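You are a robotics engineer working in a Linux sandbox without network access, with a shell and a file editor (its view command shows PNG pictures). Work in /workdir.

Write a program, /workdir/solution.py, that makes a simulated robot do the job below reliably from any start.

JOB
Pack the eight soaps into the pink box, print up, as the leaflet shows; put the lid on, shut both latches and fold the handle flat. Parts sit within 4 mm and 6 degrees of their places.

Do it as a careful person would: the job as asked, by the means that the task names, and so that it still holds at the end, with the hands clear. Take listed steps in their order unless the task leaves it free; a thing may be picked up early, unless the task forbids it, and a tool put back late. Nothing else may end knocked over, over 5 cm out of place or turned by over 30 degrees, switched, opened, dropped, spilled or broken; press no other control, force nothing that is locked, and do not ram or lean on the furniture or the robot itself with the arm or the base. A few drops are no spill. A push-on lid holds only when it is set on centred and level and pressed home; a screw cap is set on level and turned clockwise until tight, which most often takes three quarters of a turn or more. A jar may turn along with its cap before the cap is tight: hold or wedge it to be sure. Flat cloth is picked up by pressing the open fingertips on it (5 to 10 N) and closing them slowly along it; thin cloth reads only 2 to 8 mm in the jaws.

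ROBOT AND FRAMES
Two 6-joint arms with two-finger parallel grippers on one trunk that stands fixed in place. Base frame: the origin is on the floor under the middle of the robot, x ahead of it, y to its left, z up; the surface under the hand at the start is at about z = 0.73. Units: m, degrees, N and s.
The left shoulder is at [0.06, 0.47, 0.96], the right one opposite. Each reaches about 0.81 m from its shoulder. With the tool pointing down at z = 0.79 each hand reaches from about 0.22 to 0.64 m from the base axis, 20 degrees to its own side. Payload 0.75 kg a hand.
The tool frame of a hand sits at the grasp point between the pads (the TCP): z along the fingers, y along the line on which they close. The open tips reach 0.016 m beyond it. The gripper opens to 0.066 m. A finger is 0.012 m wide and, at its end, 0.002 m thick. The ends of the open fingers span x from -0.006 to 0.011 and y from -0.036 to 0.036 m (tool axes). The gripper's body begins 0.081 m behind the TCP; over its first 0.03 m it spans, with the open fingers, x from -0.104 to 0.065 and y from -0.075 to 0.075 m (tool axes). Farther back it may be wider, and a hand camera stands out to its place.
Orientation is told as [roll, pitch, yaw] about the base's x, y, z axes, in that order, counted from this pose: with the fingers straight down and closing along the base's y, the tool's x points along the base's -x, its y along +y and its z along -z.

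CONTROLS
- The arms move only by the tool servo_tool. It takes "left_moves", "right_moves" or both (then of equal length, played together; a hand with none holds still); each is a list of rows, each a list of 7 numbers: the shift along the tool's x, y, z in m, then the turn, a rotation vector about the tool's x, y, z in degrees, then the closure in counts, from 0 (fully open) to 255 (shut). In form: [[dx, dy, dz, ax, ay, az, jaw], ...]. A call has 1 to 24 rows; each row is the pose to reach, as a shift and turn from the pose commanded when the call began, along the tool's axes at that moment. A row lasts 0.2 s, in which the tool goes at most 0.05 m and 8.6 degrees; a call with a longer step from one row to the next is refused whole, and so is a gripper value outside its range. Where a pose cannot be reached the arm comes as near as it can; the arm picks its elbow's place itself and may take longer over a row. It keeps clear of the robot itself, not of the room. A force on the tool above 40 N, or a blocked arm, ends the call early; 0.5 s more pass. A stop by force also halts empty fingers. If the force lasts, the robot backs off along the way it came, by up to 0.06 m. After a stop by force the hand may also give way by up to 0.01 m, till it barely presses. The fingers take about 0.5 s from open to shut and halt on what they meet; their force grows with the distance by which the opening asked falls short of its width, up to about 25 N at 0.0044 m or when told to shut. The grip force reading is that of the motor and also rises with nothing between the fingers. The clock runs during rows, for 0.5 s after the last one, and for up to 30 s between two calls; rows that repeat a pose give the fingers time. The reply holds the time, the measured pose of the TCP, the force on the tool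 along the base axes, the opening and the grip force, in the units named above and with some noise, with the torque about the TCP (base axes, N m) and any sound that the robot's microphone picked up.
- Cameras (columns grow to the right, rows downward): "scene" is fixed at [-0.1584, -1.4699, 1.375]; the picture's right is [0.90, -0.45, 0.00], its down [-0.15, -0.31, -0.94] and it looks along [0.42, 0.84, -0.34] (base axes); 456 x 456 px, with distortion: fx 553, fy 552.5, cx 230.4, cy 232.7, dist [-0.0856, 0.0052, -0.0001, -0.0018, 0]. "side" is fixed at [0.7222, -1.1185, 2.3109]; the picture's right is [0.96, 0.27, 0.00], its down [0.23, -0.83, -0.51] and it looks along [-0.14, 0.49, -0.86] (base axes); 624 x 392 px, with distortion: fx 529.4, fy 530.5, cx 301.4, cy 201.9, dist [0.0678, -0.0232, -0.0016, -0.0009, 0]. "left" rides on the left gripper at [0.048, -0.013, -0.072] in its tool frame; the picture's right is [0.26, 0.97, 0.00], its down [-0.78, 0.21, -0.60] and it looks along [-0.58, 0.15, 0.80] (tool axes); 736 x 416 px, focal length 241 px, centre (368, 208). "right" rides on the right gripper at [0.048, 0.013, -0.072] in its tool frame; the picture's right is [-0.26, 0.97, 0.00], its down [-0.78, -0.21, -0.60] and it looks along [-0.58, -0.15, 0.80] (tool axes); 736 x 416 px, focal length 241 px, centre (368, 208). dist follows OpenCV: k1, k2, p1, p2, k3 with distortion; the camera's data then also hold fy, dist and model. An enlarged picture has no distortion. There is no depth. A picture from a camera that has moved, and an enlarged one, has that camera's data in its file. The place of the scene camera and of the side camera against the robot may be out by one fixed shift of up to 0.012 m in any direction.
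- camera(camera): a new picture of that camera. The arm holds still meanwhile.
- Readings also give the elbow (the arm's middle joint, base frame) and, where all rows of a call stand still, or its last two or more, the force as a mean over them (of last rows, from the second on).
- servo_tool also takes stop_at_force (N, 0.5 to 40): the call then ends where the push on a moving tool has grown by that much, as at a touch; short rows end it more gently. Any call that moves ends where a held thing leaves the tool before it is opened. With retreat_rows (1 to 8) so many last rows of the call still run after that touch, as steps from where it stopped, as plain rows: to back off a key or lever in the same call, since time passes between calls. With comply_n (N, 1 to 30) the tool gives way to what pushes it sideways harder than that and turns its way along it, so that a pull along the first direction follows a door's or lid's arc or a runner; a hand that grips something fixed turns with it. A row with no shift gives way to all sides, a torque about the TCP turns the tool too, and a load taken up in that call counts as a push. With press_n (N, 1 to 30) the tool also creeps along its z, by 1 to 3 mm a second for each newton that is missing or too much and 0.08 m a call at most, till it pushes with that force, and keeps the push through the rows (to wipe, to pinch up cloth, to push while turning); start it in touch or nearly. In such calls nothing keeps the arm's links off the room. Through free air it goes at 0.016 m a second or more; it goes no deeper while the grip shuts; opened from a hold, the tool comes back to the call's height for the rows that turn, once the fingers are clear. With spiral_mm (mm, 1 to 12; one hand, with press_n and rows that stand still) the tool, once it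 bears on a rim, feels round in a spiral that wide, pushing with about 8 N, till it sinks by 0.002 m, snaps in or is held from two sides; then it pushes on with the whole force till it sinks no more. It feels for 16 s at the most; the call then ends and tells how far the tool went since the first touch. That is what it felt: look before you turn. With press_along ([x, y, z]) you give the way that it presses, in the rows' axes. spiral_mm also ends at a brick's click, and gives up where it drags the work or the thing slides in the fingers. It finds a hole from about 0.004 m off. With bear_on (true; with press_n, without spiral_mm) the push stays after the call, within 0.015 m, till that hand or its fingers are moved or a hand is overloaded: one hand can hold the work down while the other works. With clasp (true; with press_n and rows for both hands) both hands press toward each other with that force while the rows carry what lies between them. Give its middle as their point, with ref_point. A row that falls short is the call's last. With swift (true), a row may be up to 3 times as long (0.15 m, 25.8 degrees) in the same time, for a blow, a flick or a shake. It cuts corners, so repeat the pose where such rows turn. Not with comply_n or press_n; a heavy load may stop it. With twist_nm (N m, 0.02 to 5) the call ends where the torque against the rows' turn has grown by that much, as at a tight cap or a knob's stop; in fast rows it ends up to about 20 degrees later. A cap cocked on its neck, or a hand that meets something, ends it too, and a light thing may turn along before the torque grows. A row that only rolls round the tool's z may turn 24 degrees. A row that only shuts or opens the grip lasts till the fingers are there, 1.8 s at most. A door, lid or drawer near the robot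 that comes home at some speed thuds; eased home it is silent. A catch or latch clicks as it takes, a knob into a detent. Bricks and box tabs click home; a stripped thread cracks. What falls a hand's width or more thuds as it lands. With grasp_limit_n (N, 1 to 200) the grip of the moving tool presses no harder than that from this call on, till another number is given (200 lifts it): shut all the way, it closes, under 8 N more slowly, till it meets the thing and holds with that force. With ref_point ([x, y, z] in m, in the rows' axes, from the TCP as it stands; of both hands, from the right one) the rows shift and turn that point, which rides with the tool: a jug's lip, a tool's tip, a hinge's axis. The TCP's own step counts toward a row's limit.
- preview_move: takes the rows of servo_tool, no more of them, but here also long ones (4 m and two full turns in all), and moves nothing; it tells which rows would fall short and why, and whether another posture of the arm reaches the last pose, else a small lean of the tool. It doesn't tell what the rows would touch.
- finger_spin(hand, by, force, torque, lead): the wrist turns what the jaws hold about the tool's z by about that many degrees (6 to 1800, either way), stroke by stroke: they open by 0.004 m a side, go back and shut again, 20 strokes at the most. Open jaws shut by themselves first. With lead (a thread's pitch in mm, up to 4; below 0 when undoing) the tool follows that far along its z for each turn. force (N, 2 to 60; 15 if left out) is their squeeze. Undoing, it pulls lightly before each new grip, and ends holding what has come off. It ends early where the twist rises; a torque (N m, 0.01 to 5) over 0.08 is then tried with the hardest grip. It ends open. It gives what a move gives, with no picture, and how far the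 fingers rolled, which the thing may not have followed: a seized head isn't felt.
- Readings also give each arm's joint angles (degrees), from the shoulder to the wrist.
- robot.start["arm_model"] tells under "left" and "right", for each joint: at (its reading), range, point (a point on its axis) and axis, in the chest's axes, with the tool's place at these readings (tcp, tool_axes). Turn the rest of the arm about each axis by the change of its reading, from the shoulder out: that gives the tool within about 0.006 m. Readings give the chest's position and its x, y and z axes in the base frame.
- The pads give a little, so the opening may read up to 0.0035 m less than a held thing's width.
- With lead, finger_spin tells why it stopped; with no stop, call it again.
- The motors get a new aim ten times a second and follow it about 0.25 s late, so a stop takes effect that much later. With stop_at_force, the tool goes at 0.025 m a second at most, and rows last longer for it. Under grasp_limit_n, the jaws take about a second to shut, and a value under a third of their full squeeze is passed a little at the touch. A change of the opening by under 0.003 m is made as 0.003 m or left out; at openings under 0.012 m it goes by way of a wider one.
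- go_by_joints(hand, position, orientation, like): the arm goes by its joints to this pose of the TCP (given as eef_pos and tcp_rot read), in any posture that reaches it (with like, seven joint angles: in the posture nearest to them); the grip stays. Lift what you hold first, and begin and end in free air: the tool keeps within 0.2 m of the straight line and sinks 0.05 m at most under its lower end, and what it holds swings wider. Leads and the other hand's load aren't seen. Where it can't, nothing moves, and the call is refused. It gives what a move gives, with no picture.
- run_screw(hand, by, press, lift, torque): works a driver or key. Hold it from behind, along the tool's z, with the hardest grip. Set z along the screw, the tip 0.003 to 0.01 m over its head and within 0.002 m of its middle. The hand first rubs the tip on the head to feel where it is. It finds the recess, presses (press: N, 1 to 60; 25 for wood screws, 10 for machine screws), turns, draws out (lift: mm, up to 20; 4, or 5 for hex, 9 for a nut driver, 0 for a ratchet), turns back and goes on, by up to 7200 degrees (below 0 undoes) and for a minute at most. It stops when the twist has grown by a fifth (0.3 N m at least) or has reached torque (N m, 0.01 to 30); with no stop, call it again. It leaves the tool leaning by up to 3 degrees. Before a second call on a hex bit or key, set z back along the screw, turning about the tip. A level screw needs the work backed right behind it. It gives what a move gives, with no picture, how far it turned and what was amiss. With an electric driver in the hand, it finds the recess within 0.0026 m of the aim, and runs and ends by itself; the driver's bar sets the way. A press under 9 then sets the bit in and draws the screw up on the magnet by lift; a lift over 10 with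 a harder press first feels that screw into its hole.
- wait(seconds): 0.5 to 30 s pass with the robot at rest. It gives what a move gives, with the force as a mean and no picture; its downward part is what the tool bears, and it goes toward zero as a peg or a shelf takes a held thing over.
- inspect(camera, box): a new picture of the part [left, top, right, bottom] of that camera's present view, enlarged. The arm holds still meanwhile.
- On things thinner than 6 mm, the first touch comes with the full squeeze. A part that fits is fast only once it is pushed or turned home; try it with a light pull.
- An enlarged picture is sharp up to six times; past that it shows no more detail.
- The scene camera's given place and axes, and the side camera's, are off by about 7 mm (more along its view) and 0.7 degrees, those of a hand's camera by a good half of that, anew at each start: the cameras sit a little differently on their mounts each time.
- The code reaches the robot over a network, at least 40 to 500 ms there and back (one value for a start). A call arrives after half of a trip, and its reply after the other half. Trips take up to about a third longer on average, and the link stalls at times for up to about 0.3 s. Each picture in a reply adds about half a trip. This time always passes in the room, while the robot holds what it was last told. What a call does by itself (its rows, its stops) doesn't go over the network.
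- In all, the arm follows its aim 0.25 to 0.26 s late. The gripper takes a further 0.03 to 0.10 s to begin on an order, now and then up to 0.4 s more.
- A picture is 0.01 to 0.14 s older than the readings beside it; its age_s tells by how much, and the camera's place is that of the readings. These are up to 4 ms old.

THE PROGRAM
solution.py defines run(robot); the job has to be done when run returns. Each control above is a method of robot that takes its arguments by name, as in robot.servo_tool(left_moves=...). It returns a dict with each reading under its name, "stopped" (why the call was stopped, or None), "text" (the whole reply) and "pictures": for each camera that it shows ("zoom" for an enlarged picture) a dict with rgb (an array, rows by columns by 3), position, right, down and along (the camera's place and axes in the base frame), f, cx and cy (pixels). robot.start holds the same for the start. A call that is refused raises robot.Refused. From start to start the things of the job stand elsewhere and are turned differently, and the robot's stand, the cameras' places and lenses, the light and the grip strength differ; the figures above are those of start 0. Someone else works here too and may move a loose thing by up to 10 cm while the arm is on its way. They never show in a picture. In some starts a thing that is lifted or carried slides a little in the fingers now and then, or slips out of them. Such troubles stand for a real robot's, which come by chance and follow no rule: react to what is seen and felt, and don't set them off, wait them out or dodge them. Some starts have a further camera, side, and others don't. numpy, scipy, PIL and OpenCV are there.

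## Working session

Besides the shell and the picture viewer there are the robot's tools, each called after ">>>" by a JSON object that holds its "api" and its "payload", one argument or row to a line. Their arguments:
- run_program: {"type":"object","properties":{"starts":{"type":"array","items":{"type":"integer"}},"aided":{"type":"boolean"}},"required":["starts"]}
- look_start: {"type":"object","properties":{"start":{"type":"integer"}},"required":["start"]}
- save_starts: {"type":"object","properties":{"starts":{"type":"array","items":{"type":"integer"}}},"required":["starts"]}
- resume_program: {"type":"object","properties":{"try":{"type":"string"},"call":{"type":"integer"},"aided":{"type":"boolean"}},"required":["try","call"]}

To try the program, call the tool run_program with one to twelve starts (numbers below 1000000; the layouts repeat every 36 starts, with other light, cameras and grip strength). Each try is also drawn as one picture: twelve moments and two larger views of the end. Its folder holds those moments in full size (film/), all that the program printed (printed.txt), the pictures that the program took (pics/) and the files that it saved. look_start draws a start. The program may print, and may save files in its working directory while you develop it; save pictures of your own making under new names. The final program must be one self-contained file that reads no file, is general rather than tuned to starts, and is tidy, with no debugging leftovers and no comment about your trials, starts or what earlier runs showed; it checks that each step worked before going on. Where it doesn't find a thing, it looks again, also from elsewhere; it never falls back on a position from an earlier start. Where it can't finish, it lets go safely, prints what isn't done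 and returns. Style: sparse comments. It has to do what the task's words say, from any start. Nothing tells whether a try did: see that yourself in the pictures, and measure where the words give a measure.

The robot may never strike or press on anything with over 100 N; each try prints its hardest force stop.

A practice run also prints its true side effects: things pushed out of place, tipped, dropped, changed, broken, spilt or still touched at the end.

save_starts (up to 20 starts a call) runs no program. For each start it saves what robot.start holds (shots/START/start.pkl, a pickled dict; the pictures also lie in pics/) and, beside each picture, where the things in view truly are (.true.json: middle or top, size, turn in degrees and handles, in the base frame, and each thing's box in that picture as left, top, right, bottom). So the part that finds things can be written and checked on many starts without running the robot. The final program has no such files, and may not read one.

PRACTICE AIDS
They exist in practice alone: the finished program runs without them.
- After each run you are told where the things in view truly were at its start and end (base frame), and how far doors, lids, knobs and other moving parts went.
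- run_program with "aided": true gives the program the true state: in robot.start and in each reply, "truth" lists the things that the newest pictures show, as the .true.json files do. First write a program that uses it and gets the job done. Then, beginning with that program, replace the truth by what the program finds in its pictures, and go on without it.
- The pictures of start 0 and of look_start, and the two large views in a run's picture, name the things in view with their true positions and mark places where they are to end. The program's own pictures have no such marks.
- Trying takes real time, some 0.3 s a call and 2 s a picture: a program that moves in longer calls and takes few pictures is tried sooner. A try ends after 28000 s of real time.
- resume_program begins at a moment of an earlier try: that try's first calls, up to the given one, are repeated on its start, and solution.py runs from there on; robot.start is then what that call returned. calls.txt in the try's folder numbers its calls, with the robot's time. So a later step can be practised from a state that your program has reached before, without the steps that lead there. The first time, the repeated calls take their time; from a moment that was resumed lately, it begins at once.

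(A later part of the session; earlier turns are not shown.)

```bash
cd /workdir && cat dev/src/c_world.py dev/src/d_room.py dev/src/e_arm.py | cut -c1-200
```

```text
# ---------------------------------------------------------------- where things and hands truly are

# An arm's errors: joint offsets, sag under gravity, the tool's and the shoulder's seat, and a
# part that wanders with the posture.
ERROR_SPREAD = np.r_[1.5, 2, 2, 3, 3, 3.5, 0.15, 0.3, 1.5, 1.5,
                     spread(0.003, 1), spread(0.004, 0.4), spread(0.0007, 0.15)]
ERRORS = len(ERROR_SPREAD)


def true_tool(hand, q, error, load):
    bent = q + error[..., :6]
    bent[..., 1:5] += error[..., 6:10] * (gravity_torques(hand, q, load) + [10, -4, 0, 0])
    seat = pose(SHOULDER[hand]) @ from_twist(error[..., 16:22]) @ pose(-SHOULDER[hand])
    return seat @ forward(hand, bent) @ from_twist(error[..., 10:16] + error[..., 22:])


class Thing:
    def __init__(self, kind, slots):
        self.kind, self.name, self.slots = kind, NAMES[kind], slots
        self.z = self.table_z = TABLE + (SOAP[kind][2] if kind in SOAP else 0)
        self.lean = np.eye(4)
        self.found = self.known = self.packed = False


class Estimate:
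    """A Kalman filter over both arms' errors and the place (x, y, yaw) of each thing."""

    def __init__(self):
        self.x, self.P = np.zeros(2 * ERRORS), np.diag(np.tile(ERROR_SPREAD, 2) ** 2)
        self.slots = {hand: np.arange(ERRORS) + i * ERRORS for i, hand in enumerate(HANDS)}
        self.last_joints = {hand: np.zeros(6) for hand in HANDS}

    def new_thing(self, kind):
        self.x, self.P = np.pad(self.x, (0, 3)), np.pad(self.P, (0, 3))
        return Thing(kind, np.arange(len(self.x) - 3, len(self.x)))

    def put(self, thing, T, z=None, doubt=(0.1, 0.1, 30)):
        self.x[thing.slots] = T[0, 3], T[1, 3], yaw_of(T)
        self.P[thing.slots] = self.P[:, thing.slots] = 0
        self.loosen(thing, doubt)
        if z is not None:
            thing.z, thing.lean = z, np.eye(4)

    def loosen(self, thing, doubt):
        self.P[thing.slots, thing.slots] += np.square(doubt)

    def pose(self, thing):
        return flat(*self.x[thing.slots], thing.z) @ thing.lean

    def tool(self, hand, q, load):
        return true_tool(hand, q, self.x[self.slots[hand]], load)

    def joints(self, hand, T, load):
        """The joint readings at which the tool truly is at T."""
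        aim = T
        for _ in range(4):
            q = joints(hand, aim)
            q[..., 2] = np.maximum(q[..., 2], 1)
            aim = forward(hand, q) @ inv(self.tool(hand, q, load)) @ T
        return joints(hand, aim)

    def follow(self, hand, q):
        kept = np.exp(-norm((q - self.last_joints[hand]) / [40, 40, 40, 80, 80, 120]))
        slots = self.slots[hand][-6:]
        self.x[slots] *= kept
        self.P[slots] *= kept
        self.P[:, slots] *= kept
        self.P[slots, slots] += (1 - kept ** 2) * ERROR_SPREAD[-6:] ** 2
        self.last_joints[hand] = q

    def doubt_arm(self, hand, doubt):
        slots = self.slots[hand][-6:]
        self.P[slots, slots] += doubt ** 2

    def update(self, thing, view, sighting, limit=35):
        """Takes in a sighting; False if it doesn't fit the thing lying as it was."""
        slots = np.r_[self.slots[view.hand], thing.slots]
        carry = adjoint(sighting.T)
        noise = (np.linalg.inv(sighting.information + np.diag(spread(0.1, 30) ** -2))
                 + carry * spread(0.0004, 0.4 if thing.kind in SOAP else 0.1) ** 2 @ carry.T)
        x, step = self.x, 1e-5
        for _ in range(4):
            trial = x[slots] + step * np.eye(len(slots) + 1)[:, 1:]
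            camera = true_tool(view.hand, view.q, trial[:, :ERRORS], view.load) @ view.mount
            miss = to_twist(sighting.T @ inv(flat(*trial[:, ERRORS:].T, thing.z) @ thing.lean) @ camera)
            H = (miss[0] - miss[1:]).T / step
            news = miss[0] + H @ (x - self.x)[slots]
            shared = self.P[:, slots] @ H.T
            trust = np.linalg.inv(H @ shared[slots] + noise)
            x = self.x + shared @ trust @ news
        self.surprise = news @ trust @ news
        if self.surprise > limit:
            return False
        self.x, self.P = x, self.P - shared @ trust @ shared.T
        self.P = (self.P + self.P.T) / 2
        return True


# ---------------------------------------------------------------- clearances

# Each thing as upright prisms: half length, half width, corner radius, bottom, top.
PRISMS = {kind: [(length / 2 + 0.004, width / 2, 0.002, -height, 0)] for kind, (length, width, height) in SOAP.items()}
PRISMS['lid'] = [(*LID_OUT, 0, 0.021), (0.161, 0.038, 0, 0, 0.018), (0.058, 0.005, 0, 0, 0.057)]
PRISMS['box'] = [(0.123, 0.073, 0.026, 0, 0.048), (0.134, 0.083, 0.032, 0.055, 0.13), (*RIM_OUT, 0.132, BOX_HEIGHT),
                 (0.165, 0.046, 0, 0.095, 0.14)]
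PRISMS['leaflet'] = [(0.08, 0.215, 0, 0, 0.3)]
LEANING = turn('y', 27) @ shift(0.08)


def prism_points(a, b, r, bottom, top):
    ring = outline_points((a, b, r), 0, int(2 * a / 0.03) + 2, int(2 * b / 0.03) + 2, 2 if r > 0.01 else 1)[0]
    inner = grid(*(np.linspace(-c, c, int(2 * c / 0.05) + 2)[1:-1] for c in (a, b)), [bottom])
    return np.vstack([ring + [0, 0, bottom], ring + [0, 0, top], inner])


BODY = {kind: np.vstack([prism_points(*prism) for prism in prisms]) for kind, prisms in PRISMS.items()}


def gripper_points(gap):
    # Lower edges of the finger rail and of the two cameras: x, y and height over the tips.
    edges = (((-0.018, 0.02, 0.09), (-0.018, 0.075, 0.09), 5), ((0.018, 0.02, 0.09), (0.018, 0.075, 0.09), 5),
             ((0.018, 0.075, 0.115), (-0.018, 0.075, 0.115), 2), ((0.05, 0.016, 0.089), (0.065, 0.016, 0.101), 2),
             ((0.065, 0.016, 0.115), (0.065, 0.016, 0.13), 2), ((-0.102, 0.022, 0.111), (-0.06, 0.022, 0.131), 5),
             ((-0.111, 0.022, 0.132), (-0.09, 0.022, 0.155), 2), ((0.032, 0.025, 0.14), (0.032, 0.025, 0.26), 4),
             ((-0.032, 0.025, 0.16), (-0.032, 0.025, 0.26), 3))
    body = np.vstack([np.linspace(*edge) for edge in edges]) * [1, 1, -1] + [0, 0, TIP[2, 3]]
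    half = np.vstack([finger_points(gap), body])
    return np.vstack([half, half * [1, -1, 1]])


def gaps(layout, points):
    """The least distance of each cloud of points to each thing of a layout {thing: pose}."""
    result = []
    for thing, T in layout.items():
        local = apply(inv(T), points)
        least = 1.0
        for *outline, bottom, top in PRISMS[thing.kind]:
            out = outline_distance(local, np.array(outline))
            over = np.maximum(bottom - local[..., 2], local[..., 2] - top)
            distance = np.hypot(np.maximum(out, 0), np.maximum(over, 0)) + np.minimum(np.maximum(out, over), 0)
            least = np.minimum(least, distance.min(-1))
        result.append(least)
    return np.stack(result, -1)


def wall_gap(points):
    """The least distance to the walls of each cloud of points that reaches into the box, in the box's frame."""
    height = np.minimum(points[..., 2:] / BOX_HEIGHT, 1)
    inside = -outline_distance(points, FOOT_IN + height * (RIM_IN - FOOT_IN))
    over = points[..., 2] - BOX_HEIGHT
    return np.where((inside > 0) & (over > 0), np.hypot(inside, over), np.maximum(inside, over)).min(-1)


def without(layout, *things):
    return {thing: T for thing, T in layout.items() if thing not in things}


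def grip_pose(tilt, offset=0.0, depth=0.014):
    """The tool in a thing's frame: tips this far along x and under the top, pointing toward x by tilt."""
    return shift(offset, 0, -depth) @ turn('y', -tilt) @ DOWN @ inv(TIP)


# ---------------------------------------------------------------- moving an arm

class Setback(Exception):
    """A step didn't work, or found things changed."""


def camera_mount(hand):
    side = 1 if hand == 'right' else -1
    axes = [[-0.256 * side, 0.9667, 0], [-0.7758, -0.2054 * side, -0.5966], [-0.5768, -0.1528 * side, 0.8025]]
    return pose((0.0483, 0.0129 * side, -0.0722), Rotation.from_matrix(np.transpose(axes)).as_matrix())


def camera_place(picture):
    return pose(picture['position'], np.c_[picture['right'], picture['down'], picture['along']])


class Arm:
    def __init__(self, robot, hand, estimate):
        self.robot, self.hand, self.estimate = robot, hand, estimate
        self.mount, self.balance = camera_mount(hand), 1.0
        self.held, self.grasp, self.opening, self.clicked = None, None, OPEN, False
        # How far each joint's command has to lead it, going up and going down.
        self.lead = np.array([[0.2, 1.4, 0.5, 0.3, 0.3, 0.3], [-0.2, -0.8, -0.5, -0.3, -0.3, -0.3]])
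        self.read(robot.start)
        self.command, self.learnt_at, self.given_mount = self.q, self.q, camera_mount(hand)
        self.given_mount[:, 3] = (inv(forward(hand, self.q)) @ camera_place(robot.start['pictures'][hand]))[:, 3]

    @property
    def load(self):
        return MASS[self.held.kind] if self.held else 0.0

    @property
    def tool(self):
        return self.estimate.tool(self.hand, self.q, self.load)

    def joints_for(self, T):
        return self.estimate.joints(self.hand, T, self.load)

    def points(self):
        own = gripper_points(self.gap)
        return np.vstack([own, apply(self.grasp, BODY[self.held.kind])]) if self.held else own

    def read(self, reply):
        R = Rotation.from_euler('xyz', reply[self.hand + '_tcp_rot'], degrees=True).as_matrix()
        self.q = joints(self.hand, pose(reply[self.hand + '_eef_pos'], R @ DOWN[:3, :3]))
        self.gap, self.clicked = reply[self.hand + '_finger_gap'], self.clicked or 'click' in reply.get('text', '')
        self.force = np.array(reply[self.hand + '_contact_force'])  # DEBUG

    def play(self, commands, **options):
        """Runs through these commanded joint angles, one a row."""
        jaw = float(np.clip(255 * (1 - self.opening / OPEN), 0, 255))
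        for first in range(0, len(commands), 24):
            part = np.array(commands[first:first + 24])
            steps = to_twist(inv(forward(self.hand, self.command)) @ forward(self.hand, part)) / spread(1, 1)
            reply = self.robot.servo_tool(**{self.hand + '_moves': [[*map(float, s), jaw] for s in steps]}, **options)
            self.read(reply)
            self.command = part[-1]
            if reply['stopped'] or np.abs(self.command - self.q).max() > 25:
                self.command = self.q
                return False
        return True

    def rows(self, corners, step):
        """Rows through these joint angles that ease in and out of each."""
        rows = []
        for a, b in zip([self.command, *corners], corners):
            for n in itertools.count(1):
                parts = np.linspace(0, 1, n + 1)
                way = a + np.outer(0.3 * parts + 0.35 * (1 - np.cos(np.pi * parts)), b - a)
                T = forward(self.hand, way)
                moves = to_twist(inv(T[:-1]) @ T[1:])
                if norm(moves[:, :3]).max() < step and norm(moves[:, 3:]).max() < min(8, 250 * step) * DEG:
                    break
            rows += list(way[1:])
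        return rows

    def go(self, way, step=0.02, learn=True):
        """Moves through these joint readings, leading each joint by what its friction takes."""
        way, commands = [self.q, *way], [self.command]
        for a, b in zip(way, way[1:]):
            lead = np.where(np.abs(b - a) > 0.06, np.where(b > a, *self.lead), commands[-1] - b)
            commands.append(b + lead)
        if not self.play(self.rows(commands[1:], step) + commands[-1:]):
            raise Setback(f'the {self.hand} arm was stopped')
        if learn:
            change = way[-1] - way[-2]
            correction = 0.8 * (np.clip(self.command - self.q, -4, 4) - np.where(change > 0, *self.lead))
            used = np.array([change > 0.06, change < -0.06])
            # Far from where they were learnt, both leads of a joint are off alike.
            self.lead += correction * (used | (used.any(0) & (np.abs(self.q - self.learnt_at).max() > 12)))
            self.learnt_at = self.q

    def line(self, *targets, step=0.02, learn=False):
        """Moves straight to each of these true poses in turn."""
        way = []
        for a, b in zip([self.tool, *targets], targets):
            count = int(norm(a[:3, 3] - b[:3, 3]) / 0.04) + 1
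            way += list(self.joints_for(between(a, b, np.arange(1, count + 1) / count)))
        if joint_margin(np.array(way)).min() < -3:
            raise Setback(f'the {self.hand} arm cannot reach')
        self.go(way, step, learn)

    def miss(self, T, point=TIP):
        """How far this point of the tool is from where it would be at T, in base axes."""
        return (self.tool @ point)[:3, 3] - (T @ point)[:3, 3]

    def settle(self, T, point=TIP, across=0.0008, upright=0.003, tries=6):
        """Brings a point of the tool onto its place; the other joints make up for the sticky shoulder."""
        for _ in range(tries):
            miss, turned = self.miss(T, point), norm(to_twist(inv(T) @ self.tool)[3:]) / DEG
            if norm(miss[:2]) < across and abs(miss[2]) < upright and turned < 1.2:
                return True
            wanted = self.joints_for(T)
            at = self.estimate.tool(self.hand, wanted + np.eye(7)[:, 1:] * 0.01, self.load) @ point
            J = np.c_[at[1:, :3, 3] - at[0, :3, 3], to_twist(inv(at[0]) @ at[1:])[:, 3:]].T / 0.01
            J /= np.array([across, across, upright, *[1.2 * DEG] * 3])[:, None]
            error, best = self.q - wanted, None
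            for free in itertools.product((False, True), repeat=6):
                free, left = np.array(free), error.copy()
                if free.any():
                    left[free] = -np.linalg.lstsq(J[:, free], J[:, ~free] @ error[~free], rcond=None)[0]
                scatter = norm(J.T) * [0.05, 0.25, 0.12, 0.15, 0.12, 0.15] * free
                cost = norm(J @ left) ** 2 + norm(scatter) ** 2
                if best is None or cost < best[0]:
                    best = cost, wanted + left
            if np.abs(best[1] - self.q).max() <= 0.06:
                break
            self.go([best[1]])
        return norm(self.miss(T, point)[:2]) < 2 * across

    def raised(self, q, height):
        T = shift(z=height) @ forward(self.hand, q)
        wrist = T[:3, 3] - HAND * T[:3, 2] - SHOULDER[self.hand]
        room = np.sqrt(0.595 ** 2 - wrist[2] ** 2)
        T[:2, 3] -= unit(wrist[:2]) * max(norm(wrist[:2]) - room, 0)
        return np.clip(joints(self.hand, T), JOINT_LOW, JOINT_HIGH) if height else q

    def travel(self, T, layout):
        """Goes to T by the lowest way that clears the things of the layout."""
        goal, points, best = self.joints_for(T), self.points(), None
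        if joint_margin(goal) < -3:
            raise Setback(f'the {self.hand} arm cannot reach')
        for up, down in sorted(itertools.product((0, 0.03, 0.06, 0.1, 0.14, 0.19, 0.25), repeat=2), key=sum):
            corners = [self.q, self.raised(self.q, up), self.raised(goal, down), goal]
            way = np.vstack([np.linspace(a, b, int(np.abs(b - a).max() / 2.5) + 2) for a, b in zip(corners, corners[1:])])
            tools = self.estimate.tool(self.hand, way, self.load)
            clouds = apply(tools, points)
            room = np.c_[gaps(layout, clouds), clouds[..., 2].min(1) - TABLE]
            need = 0.025
            for end in (0, -1):
                away = norm(clouds - clouds[end])[:, ::8].max(1) - np.abs(tools[:, 2, 3] - tools[end, 2, 3])
                need = np.minimum(need, room[end] - 0.002 + 0.3 * np.maximum(away - 0.03, 0)[:, None])
            slack = (room - need).min()
            if best is None or slack > best[0]:
                best = slack, [b for a, b in zip(corners, corners[1:]) if b is not a]
            if slack >= 0:
                break
        if best[0] < -0.02:
            raise Setback(f'the {self.hand} arm finds no clear way')
        self.go(best[1], 0.03 if self.held else 0.045)

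    def fingers(self, opening, **options):
        self.opening = opening
        self.play([self.command] * 3, **options)

    def picture(self):
        for _ in range(3):
            before = self.tool
            picture = self.robot.camera(camera=self.hand)['pictures'][self.hand]
            self.q = joints(self.hand, camera_place(picture) @ inv(self.given_mount))
            if (np.abs(to_twist(inv(before) @ self.tool)) < spread(0.0007, 0.2)).all():
                break
        view = View(picture, self.balance)
        view.hand, view.q, view.load, view.mount = self.hand, self.q, self.load, self.mount
        self.estimate.follow(self.hand, self.q)
        return view
```

```bash
cd /workdir && cat dev/src/f_plan.py dev/src/g_look.py | cut -c1-200
```

```text
# ---------------------------------------------------------------- making room and bringing things into reach

HOVER = shift(0, 0, 0.045)
WORK_Y = (-0.86, 0.4)
EFFORT = {'red': 3, 'green': 3, 'cream': 3, 'lid': 4, 'box': 7, 'leaflet': np.inf}


class Hold:
    """A way to take hold of a thing: to carry it, to drag it by its top, or to slide it by its rim."""

    def __init__(self, how, hand, grip, cost, opening=OPEN):
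        self.how, self.hand, self.grip, self.cost, self.opening = how, hand, grip, cost, opening
        self.points = gripper_points(opening)


class Move:
    def __init__(self, thing, hold, goal, cost, blockers, volume):
        self.thing, self.hold, self.goal, self.cost = thing, hold, goal, cost
        self.blockers, self.volume = blockers, volume


def either_way(how, hands, grips, opening=OPEN):
    return [Hold(how, hand, turn('z', flip) @ grip, cost, opening)
            for hand in hands for grip, cost in grips for flip in (0, 180)]


SOAP_HOLDS = either_way('carry', HANDS, [(grip_pose(tilt, offset, 0.017), 1 + tilt / 60 - 20 * offset)
                                         for tilt, offset in ((0, 0), (15, 0), (30, 0), (40, -0.012))])
LID_HOLDS = either_way('carry', ['right'], [(shift(z=0.055) @ grip_pose(tilt, 0, 0.016), 1 + tilt / 30)
                                            for tilt in (0, 12, 25)], 0.04)
BOX_HOLDS = either_way('slide', ['right'], [(shift(x, y, BOX_HEIGHT) @ grip_pose(tilt, 0, 0.014), 1 + tilt / 40 + 5 * abs(x))
                                            for x in (-0.06, 0, 0.06) for y in (-0.09, 0.09) for tilt in (0, 20)], 0.045)


def drag_holds(T):
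    holds = []
    for hand, tilt, aside in itertools.product(HANDS, (15, 30, 44), (0, -25, 25)):
        away = T[:3, 3] - SHOULDER[hand]
        yaw = np.arctan2(away[1], away[0]) / DEG - yaw_of(T) + aside
        holds.append(Hold('drag', hand, turn('z', yaw) @ grip_pose(tilt, -0.006, 0),
                          2.5 + tilt / 60 + abs(aside) / 100, 0.02))
    return holds


class Planner:
    def __init__(self, estimate, layout, front):
        self.estimate, self.layout, self.front = estimate, layout, front

    def holds(self, thing):
        if thing.kind in SOAP:
            return SOAP_HOLDS + drag_holds(self.layout[thing])
        return LID_HOLDS if thing.kind == 'lid' else BOX_HOLDS

    def reach_cost(self, hand, tools):
        """For each row of tool poses: nothing if well within reach, endless if not all are reached."""
        cost = np.full(len(tools), np.inf)
        near = (joints(hand, tools)[..., 2] > -6).all(1) & (tools[..., 0, 3] > 0.22).all(1)
        if near.any():
            q = self.estimate.joints(hand, tools[near], 0.2)
            margin = np.minimum(joint_margin(q) - 2, q[..., 2] - 15).min(1)
            smooth = (np.ptp(q[..., 3:], axis=1) < 170).all(1) | (tools.shape[1] < 3)
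            cost[near] = np.where((margin > 0) & smooth, 0.5 * ramp(-margin, -15, 0), np.inf)
        return cost

    def holding(self, hold, ways, others):
        """Cost and things in the way of the gripper, for each row of the thing's poses."""
        tools = ways @ hold.grip
        if hold.how == 'carry':
            tools = np.concatenate([tools, HOVER @ tools], 1)
        cost, blocked = self.reach_cost(hold.hand, tools), np.zeros((len(ways), len(others)), bool)
        fine = np.isfinite(cost)
        if fine.any():
            points = apply(tools[fine, :ways.shape[1]], hold.points).reshape(fine.sum(), -1, 3)
            room = gaps(others, points)
            blocked[fine] = room < [0.003 if thing.kind in SOAP else 0.007 for thing in others]
            cost[fine] += 0.5 * ramp(-room.min(1), -0.015, 0)
        return cost, blocked

    def gripping(self, places, holds, others, fixed=()):
        """Cost of, things in the way of, and choice of the best of these holds at each place."""
        costs, blocks = zip(*(self.holding(hold, places[:, None], others) for hold in holds))
        costs = np.array(costs) + np.array([[hold.cost] for hold in holds])
        best = (costs + self.effort(np.array(blocks), others, fixed)).argmin(0)
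        each = np.arange(len(places))
        return costs[best, each], np.array(blocks)[best, each], best

    @staticmethod
    def effort(blocked, others, fixed):
        return np.where(blocked, [np.inf if thing in fixed else EFFORT[thing.kind] for thing in others], 0).sum(-1)

    def places(self, thing, xs, ys, yaws):
        places = flat(*grid(xs, ys, yaws).T, thing.table_z)
        a, b = PRISMS[thing.kind][0][:2]
        feet = apply(places, grid([-a, a], [-b, b], [0]) * 0.75)
        return places[(feet[..., 0].min(1) > self.front) & (feet[..., 1].min(1) > WORK_Y[0])
                      & (feet[..., 1].max(1) < WORK_Y[1])]

    def moves(self, thing, holds, goals, cost=0.0, blocked=False, fixed=()):
        """The best moves to any of these goals, one for each set of things in the way."""
        here, others, body = self.layout[thing], without(self.layout, thing), BODY[thing.kind]
        if not len(goals):
            return []
        room = gaps(others, apply(goals, body))
        cost = cost + 0.6 * ramp(-room.min(1), -0.03, -0.01) + norm(goals[:, :2, 3] - here[:2, 3])
        blocked = blocked | (room < 0.01)
        usable = np.isfinite(cost + self.effort(blocked, others, fixed))
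        goals, cost, blocked, found, swept = goals[usable], cost[usable], blocked[usable], {}, None
        for hold in holds if len(goals) else []:
            start_cost, start_blocked = self.holding(hold, here[None, None], others)
            if not np.isfinite(start_cost + self.effort(start_blocked, others, fixed))[0]:
                continue
            if hold.how == 'carry':
                ways, in_way = goals[:, None], blocked | start_blocked
            else:
                if swept is None:
                    swept = np.stack([between(here, goal, np.linspace(0, 1, 9)) for goal in goals])
                    room = np.min([gaps(others, apply(swept[:, i], body)) for i in range(1, 9)], 0)
                    brushed = room < np.minimum(0.008, gaps(others, apply(here, body)) - 0.001)
                ways, in_way = swept[:, ::2], blocked | brushed
            way_cost, way_blocked = self.holding(hold, ways, others)
            in_way = in_way | way_blocked
            total = cost + hold.cost + start_cost + way_cost + self.effort(in_way, others, fixed)
            if hold.how == 'drag':
                total += np.where(np.abs(wrap(yaw_of(goals) - yaw_of(here))) < 1, 0, np.inf)
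            for i in np.argsort(total)[:60]:
                blockers = tuple(itertools.compress(others, in_way[i]))
                if total[i] < (found[blockers].cost if blockers in found else np.inf):
                    way = np.stack([here, goals[i]]) if hold.how == 'carry' else swept[i]
                    volume = np.concatenate([apply(way @ hold.grip, hold.points), apply(way, body)], 1)
                    found[blockers] = Move(thing, hold, goals[i], total[i], blockers, volume.reshape(-1, 3))
        return sorted(found.values(), key=lambda move: move.cost)

    def nearby(self, thing):
        x, y, yaw = *self.layout[thing][:2, 3], yaw_of(self.layout[thing])
        steps = np.array([-0.2, -0.16, -0.125, -0.095, -0.07, -0.045, -0.02, 0, 0.02, 0.045, 0.07, 0.1, 0.14, 0.2])
        if thing.kind in SOAP:
            return self.places(thing, x + steps[:-3], y + steps, [yaw])
        return self.places(thing, x + steps[1:-2:2], y + steps[1::2], yaw + np.array([0, -25, 25, -60, 60]))

    def clearing(self, thing, pending=()):
        """Moves that take a thing out of the way of the pending moves, to where it can be taken again."""
        goals, others = self.nearby(thing), without(self.layout, thing)
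        if thing.kind in SOAP:
            spread_out = self.places(thing, np.arange(0.27, 0.6, 0.04), np.arange(-0.75, 0.4, 0.04), [0, 90])
            goals = np.concatenate([goals, spread_out])
        for move in pending:
            volume = move.volume[move.volume[:, 2] < thing.table_z + PRISMS[thing.kind][-1][-1] + 0.03]
            volume = np.unique(np.round(volume / 0.008), axis=0) * 0.008
            if len(goals) and len(volume):
                goals = goals[gaps({thing: np.eye(4)}, apply(inv(goals), volume))[:, 0] > 0.018]
        if not len(goals):
            return []
        later = {**others, **{move.thing: move.goal for move in pending if move.thing.kind == 'box'}}
        fixed = [move.thing for move in pending if move.thing.kind != 'box' or len(pending) > 1]
        if thing.kind == 'box':
            return self.moves(thing, BOX_HOLDS, goals, fixed=fixed)
        cost, blocked, _ = self.gripping(goals, SOAP_HOLDS if thing.kind in SOAP else LID_HOLDS, later, fixed)
        cost += self.effort(blocked, later, fixed + [other for other in later if other.kind == 'box'])
        return self.moves(thing, self.holds(thing), goals, cost - 1, fixed=fixed)

    def first_step(self, moves, pending=()):
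        """The best of these moves if its way is free, else a move that helps to free it."""
        for move in moves[:4 if not pending else 2]:
            if not move.blockers:
                return move
            for blocker in move.blockers if len(pending) < 3 else ():
                step = self.first_step(self.clearing(blocker, (*pending, move)), (*pending, move))
                if step:
                    return step
        return None

    def taking(self, thing, holds, fixed):
        """The move, without a goal, of picking a thing up where it lies."""
        here, others = self.layout[thing], without(self.layout, thing)
        cost, blocked, choice = self.gripping(here[None], holds, others, fixed)
        cost, hold = (cost + self.effort(blocked, others, fixed))[0] - 1, holds[choice[0]]
        blockers = tuple(itertools.compress(others, blocked[0]))
        return [Move(thing, hold, None, cost, blockers, apply(here @ hold.grip, hold.points))] if cost < np.inf else []

    def toward_pick(self, soaps, holds, fixed):
        """The next move toward picking up one of these soaps with one of these holds."""
        moves = [move for soap in soaps for move in self.taking(soap, holds, fixed)]
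        if all(move.blockers for move in moves):
            for soap in soaps:
                others = without(self.layout, soap)
                goals = np.concatenate([self.nearby(soap), self.places(
                    soap, np.arange(0.27, 0.47, 0.02), np.arange(-0.12, 0.13, 0.02), np.arange(0, 360, 30))])
                cost, blocked, _ = self.gripping(goals, holds, others, fixed)
                moves += self.moves(soap, self.holds(soap), goals, cost - 1, blocked, fixed)
                if not self.taking(soap, SOAP_HOLDS, list(others)):
                    for move in self.clearing(soap):
                        move.cost += 1.5
                        moves += [move] if move.hold.how == 'drag' and not set(move.blockers) & set(fixed) else []
        return self.first_step(sorted(moves, key=lambda move: move.cost))

    def stranded(self, soap, box, place):
        """Whether the box, standing at this place, would keep both arms from a soap."""
        tall = {thing: T for thing, T in self.layout.items() if thing is soap or thing.kind == 'leaflet'}
        alone = Planner(self.estimate, {**tall, box: place}, self.front)
        return not (alone.taking(soap, SOAP_HOLDS, [box])
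                    or any(not move.blockers for move in alone.clearing(soap)))

    def toward_box_place(self, box, goals, cost):
        """The next move toward having the box at the best of these places."""
        moves = self.moves(box, BOX_HOLDS, goals, cost)[:4]
        for move in moves:
            stranded = tuple(thing for thing in self.layout if thing.kind in SOAP and thing not in move.blockers
                             and self.stranded(thing, box, move.goal))
            move.blockers, move.cost = stranded + move.blockers, move.cost + 5 * len(stranded)
        return self.first_step(sorted(moves, key=lambda move: move.cost))


# ---------------------------------------------------------------- looking

EDGES = {'box': box_edges, 'lid': lid_edges, 'closed': closed_edges}
# What a thing looks like from above: its colour, its half sizes and their height in its frame.
TOPS = {'box': ('box', RIM_OUT[:2], 0.14), 'lid': ('lid', LID_OUT[:2], 0.013), 'closed': ('lid', LID_OUT[:2], 0.152),
        **{kind: (kind, size[:2] / 2, 0) for kind, size in SOAP.items()}}
FACE = {kind: grid(np.linspace(-0.42, 0.42, 6) * size[0], np.linspace(-0.4, 0.4, 3) * size[1], [0])
        for kind, size in SOAP.items()}
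FACE['box'], FACE['lid'] = outline_points(RIM_OUT, BOX_HEIGHT, 5, 3, 1)[0], outline_points(LID_OUT, 0.013, 5, 3, 1)[0]
LEAST_PART = {'box': 0.2, 'lid': 0.4, 'red': 0.4, 'green': 0.4, 'cream': 0.4}
CLEAR_RAY = (0, -0.47, 1)
PARKED = {'left': flat(0.3, 0.42, -10, 1.04) @ DOWN, 'right': flat(0.3, -0.55, 0, 1.04) @ DOWN}
SQUARE = {'left': [-15, -35], 'right': [15, 35]}
LOOKOUTS = (('left', 0.27, 0.22), ('left', 0.42, 0.2), ('left', 0.58, 0.2), ('right', 0.3, -0.15), ('right', 0.47, -0.1),
            ('right', 0.64, -0.2), ('right', 0.6, -0.6), ('right', 0.45, -0.65), ('right', 0.3, -0.62))


class Scene:
    """The things on the table and the means to keep track of them."""

    def __init__(self, robot):
        self.robot, self.estimate = robot, Estimate()
        self.arms = {hand: Arm(robot, hand, self.estimate) for hand in HANDS}
        self.box, self.lid, self.leaflet = map(self.estimate.new_thing, ('box', 'lid', 'leaflet'))
        self.soaps = [self.estimate.new_thing(kind) for kind in ['red'] * 4 + ['green', 'cream'] * 2]
        self.things, self.pose = [self.box, self.lid, *self.soaps], self.estimate.pose
        self.front, self.busy, self.surveyed = 1.0, None, False

    def loose(self):
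        held = [arm.held for arm in self.arms.values()]
        return [thing for thing in self.things if thing not in held and not thing.packed]

    def layout(self, *leave_out):
        layout = {thing: self.pose(thing) for thing in self.loose() if thing.found}
        if self.lid.packed:
            layout[self.lid] = up(LID_SEAT) @ self.pose(self.box)
        layout[self.leaflet] = (self.pose(self.leaflet) if self.leaflet.found else flat(0.6, 0.16, 0)) @ LEANING
        return without(layout, *leave_out)

    def shape(self, thing):
        return 'closed' if thing is self.box and self.lid.packed else thing.kind

    def take(self, hand):
        """The arm to work with, once the other is out of its way."""
        if self.busy != hand:
            other = self.arms['left' if hand == 'right' else 'right']
            other.travel(PARKED[other.hand], self.layout())
        self.busy = hand
        return self.arms[hand]

    def viewpoint(self, arm, point, distance, yaws=None, tilts=(-10, 3, 15, 28, 40), ray=CLEAR_RAY):
        away = point - SHOULDER[arm.hand]
        yaws = np.arctan2(away[1], away[0]) / DEG + np.array([0, 25, -25]) if yaws is None else yaws
        for more, tilt, yaw in itertools.product((0, 0.05, 0.1, 0.16), tilts, yaws):
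            T = turn('z', yaw) @ turn('y', -tilt) @ DOWN
            T[:3, 3] = point - apply(T @ arm.mount, [unit(np.array(ray)) * (distance + more)])[0]
            q, points = arm.joints_for(T), apply(T, arm.points())
            if min(joint_margin(q), q[2] - 15) > 2 and T[0, 3] > 0.22 and gaps(self.layout(), points).min() > 0.02:
                return T
        raise Setback(f'the {arm.hand} arm has no place to look from')

    def look_at(self, arm, point, distance, *choices):
        arm.travel(self.viewpoint(arm, np.asarray(point), distance, *choices), self.layout())
        return self.observe(arm)

    def calibrate(self, arm):
        """Finds the camera's seat from the fingers in its picture, and its white balance from the table."""
        fits, nominal = [], camera_mount(arm.hand)
        for opening in (0.042, OPEN, 0.05, 0.034, OPEN):
            arm.fingers(opening)
            view = arm.picture()
            sighting = see_fingers(view, nominal, arm.gap)
            if sighting and sighting.match > 0.7:
                fits.append(to_twist(inv(sighting.T @ nominal)))
            agreeing = [fit for fit in fits if norm((fit - fits[-1])[:3]) < 0.001]
            if len(agreeing) > 1 and opening == OPEN:
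                arm.mount = nominal @ from_twist(np.mean(agreeing, 0))
                view.hide_fingers(arm.mount, arm.gap)
                colours, seen = view.rectify(view.rgb, inv(arm.tool @ arm.mount) @ flat(0.52, -0.22, 0), (125, 45), 0.01)
                colours = colours[seen > 0] + 1
                grey = np.median(colours / colours.mean(1, keepdims=True), 0)
                arm.balance = arm.balance / grey
                return
        raise Setback(f'the {arm.hand} camera does not show its fingers clearly')

    def camera(self, view):
        return self.estimate.tool(view.hand, view.q, view.load) @ view.mount

    def visible(self, view, thing):
        """The part of a thing's upper face that this picture should show well."""
        camera, points = self.camera(view), apply(self.pose(thing), FACE[thing.kind])
        local, rays = apply(inv(camera), points), camera[:3, 3] - points
        shown = ((sample(view.free, view.project(local)) > 0.99) & (local[:, 2] > 0.02)
                 & (unit(rays)[:, 2] > (0.55 if thing.kind in SOAP else 0.42)) & (norm(rays) < (0.5 if thing.kind in SOAP else 0.65)))
        if thing.packed:
            above = [other for other in self.soaps if other.packed and other.z > thing.z + 0.02
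                     and norm((self.pose(other) - self.pose(thing))[:2, 3]) < 0.045]
            line = points[:, None] + rays[:, None] * np.linspace(0, 1, 25)[:, None]
            shown &= (wall_gap(apply(inv(self.pose(self.box)), line)) > 0) & (not above)
        return shown.mean()

    def box_moved(self, before):
        """Moves what is packed along with the box, whose two ends look alike."""
        if (inv(before) @ self.pose(self.box))[0, 0] < 0:
            self.estimate.x[self.box.slots[2]] += 180
        for soap in self.soaps:
            if soap.packed:
                self.estimate.put(soap, self.pose(self.box) @ inv(before) @ self.pose(soap), doubt=(0.005, 0.005, 2))

    def accept(self, view, thing, sighting, z=None):
        """Takes in a sighting of a thing that lies level, where it was or somewhere new."""
        estimate, before = self.estimate, self.pose(thing)
        if not (thing.known and estimate.update(thing, view, sighting)):
            saved = estimate.x.copy(), estimate.P.copy(), thing.z
            estimate.put(thing, self.camera(view) @ sighting.T, z)
            if not estimate.update(thing, view, sighting):
                estimate.x, estimate.P, thing.z = saved
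                return False
            if thing is self.box:
                self.box_moved(before)
        thing.found = thing.known = True
        view.sightings[thing] = sighting
        return True

    def refresh(self, view, thing):
        T = inv(self.camera(view)) @ self.pose(thing)
        if thing.kind in SOAP:
            sighting = see_soap(view, thing.kind, T) or see_soap(view, thing.kind, T, 0.026, np.arange(-24, 25, 6))
        else:
            edges = EDGES[self.shape(thing)]
            sighting = (see_outline(view, T, edges, (6, 4, 3, 3), 0.85) or see_outline(view, T, edges, match=0.7)
                        or see_outline(view, search_outline(view, T, edges), edges))
        return bool(sighting) and self.accept(view, thing, sighting)

    def scan(self, view, kind):
        """Searches a picture for things of this kind that aren't where they were thought to be."""
        things = [thing for thing in self.loose() if thing.kind == kind]
        z = things[0].table_z
        colour, half, top = TOPS[self.shape(things[0])]
        blobs = find_blobs(view, self.camera(view), colour, half, z + top, 6 if kind in SOAP else 2, 0.012 if kind in SOAP else 0.03)
        before = self.camera(view)
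        for x, y, yaw in sorted(blobs, key=lambda blob: norm(blob[:2] - before[:2, 3]) * (kind in SOAP)):
            T = inv(before) @ flat(x, y, yaw, z)
            if kind in SOAP:
                sighting = see_soap(view, kind, T, 0.014, np.add.outer([0, 180], [-12, -6, 0, 6, 12]).ravel())
            else:
                sighting = see_outline(view, T, EDGES[self.shape(things[0])], (24, 16, 12, 8, 6, 4, 3, 3))
            if not sighting or sighting.seen < 0.5 or norm(sighting.T[:3, 3]) > 0.65:
                continue
            place = (self.camera(view) @ sighting.T)[:2, 3]
            away = {thing: norm(self.pose(thing)[:2, 3] - place) for thing in things}
            options = ([thing for thing in things if thing.known and away[thing] < 0.045]
                       or [thing for thing in things if not thing.known])
            if options and min(options, key=away.get) not in view.sightings:
                self.accept(view, min(options, key=away.get), sighting, z)

    def observe(self, arm):
        """Takes a picture and brings all that it shows up to date."""
        view = arm.picture()
        view.hide_fingers(arm.mount, arm.gap)
        view.sightings, view.grasp = {}, None
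        if arm.held:
            kind, T = arm.held.kind, inv(arm.mount) @ arm.grasp
            if kind in SOAP:
                sighting = see_soap(view, kind, T, 0.01) or see_soap(view, kind, T @ shift(z=-0.008), 0.03)
            else:
                sighting = see_outline(view, T, lid_edges, (16, 12, 8, 6, 4, 3, 3))
            if sighting:
                arm.grasp = view.grasp = arm.mount @ sighting.T
            view.hide(apply(inv(arm.mount) @ arm.grasp, BODY[kind]), 5)
        self.check(view, [self.box], arm.held)
        if not self.lid.packed:
            self.check(view, [soap for soap in self.soaps if soap.packed and self.box.known], arm.held)
            if self.box.known:
                view.hide(apply(inv(self.camera(view)) @ self.pose(self.box), BODY['box']), 2)
            self.check(view, [thing for thing in self.loose() if thing is not self.box], arm.held)
        return view

    def check(self, view, things, held):
        for thing in things:
            if thing.known and thing is not held:
                self.estimate.loosen(thing, (0.0001, 0.0001, 0.03))
                part = 0.5 if self.shape(thing) == 'closed' else self.visible(view, thing)
                if part > LEAST_PART[thing.kind] and not self.refresh(view, thing) and not thing.packed:
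                    thing.known = part < (0.6 if thing is self.box else 0.9)
        for kind in dict.fromkeys(thing.kind for thing in things if not thing.known and thing in self.loose()):
            self.scan(view, kind)

    def find_leaflet(self, view):
        """The foot of the leaflet is where a wide bright sheet begins behind the bare table."""
        best, cell = (0.2, None), 0.005
        for yaw in np.arange(-12, 13, 2):
            T = flat(0.68, 0.16, yaw)
            bright, seen = view.rectify(colour_map(view, 'leaflet'), inv(self.camera(view)) @ T, (151, 81), cell)
            kernel = np.pad(np.ones((84, 5), np.float32), ((0, 0), (5, 0)), constant_values=-1)
            kernel = np.pad(kernel, ((6, 6), (0, 0)))
            kernel[:6, 5:] = kernel[-6:, 5:] = -1
            score = cv2.filter2D((bright - 0.5) * seen, -1, kernel / 420, borderType=cv2.BORDER_CONSTANT)
            _, top, _, (column, row) = cv2.minMaxLoc(score)
            best = max(best, (top, T @ shift((column - 40.5) * cell, (row - 75) * cell)), key=lambda item: item[0])
        if best[1] is not None and best[0] > 0.4:
            self.estimate.put(self.leaflet, best[1])
            self.leaflet.found = True

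    def search(self, things):
        """Looks for these things where they last were, then from all round."""
        for thing in things:
            if thing.found and not thing.known:
                place = self.pose(thing)[:3, 3]
                hand = 'left' if place[1] > 0.02 and thing.kind in SOAP else 'right'
                self.look_at(self.take(hand), place, 0.34 if thing.kind in SOAP else 0.42)
        for again, (hand, x, y) in itertools.product((False, True), LOOKOUTS):
            if all(thing.known for thing in things):
                return
            self.look_at(self.take(hand), (x + 0.06 * again, y, TABLE + 0.03), 0.36, None if again else SQUARE[hand])
        missing = [thing.name for thing in things if not thing.known]
        if missing:
            raise Setback('not found: ' + ', '.join(missing))

    def survey(self):
        """Finds everything; seeing things from several postures also tells the arms' errors."""
        for hand, point in (('right', (0.46, -0.27, 0.8)), ('left', (0.42, 0.14, 0.78))):
            arm = self.take(hand)
            arm.travel(self.viewpoint(arm, np.array(point), 0.38), self.layout())
            self.calibrate(arm)
            self.observe(arm)
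            if hand == 'right':
                self.search([self.box])
                arm = self.take(hand)
                for yaw in (-25, 60):
                    self.look_at(arm, self.pose(self.box)[:3, 3] + [0, 0, BOX_HEIGHT], 0.25, [yaw, 20])
                self.look_at(arm, (0.48, -0.6, TABLE), 0.4)
        self.look_at(arm, (0.27, 0.22, TABLE + 0.03), 0.36, SQUARE['left'])
        self.look_at(arm, (0.38, 0.0, TABLE + 0.03), 0.36, [-50])
        for point, yaws in (((0.58, 0.18), [-15, 0]), ((0.66, 0.1), [-25])):
            if not self.leaflet.found:
                self.find_leaflet(self.look_at(arm, (*point, TABLE + 0.03), 0.36, yaws))
        self.search(self.loose())
        self.front = min(apply(self.pose(thing), prism_points(*PRISMS[thing.kind][0]))[:, 0].min() for thing in self.loose())
        self.surveyed = True
```

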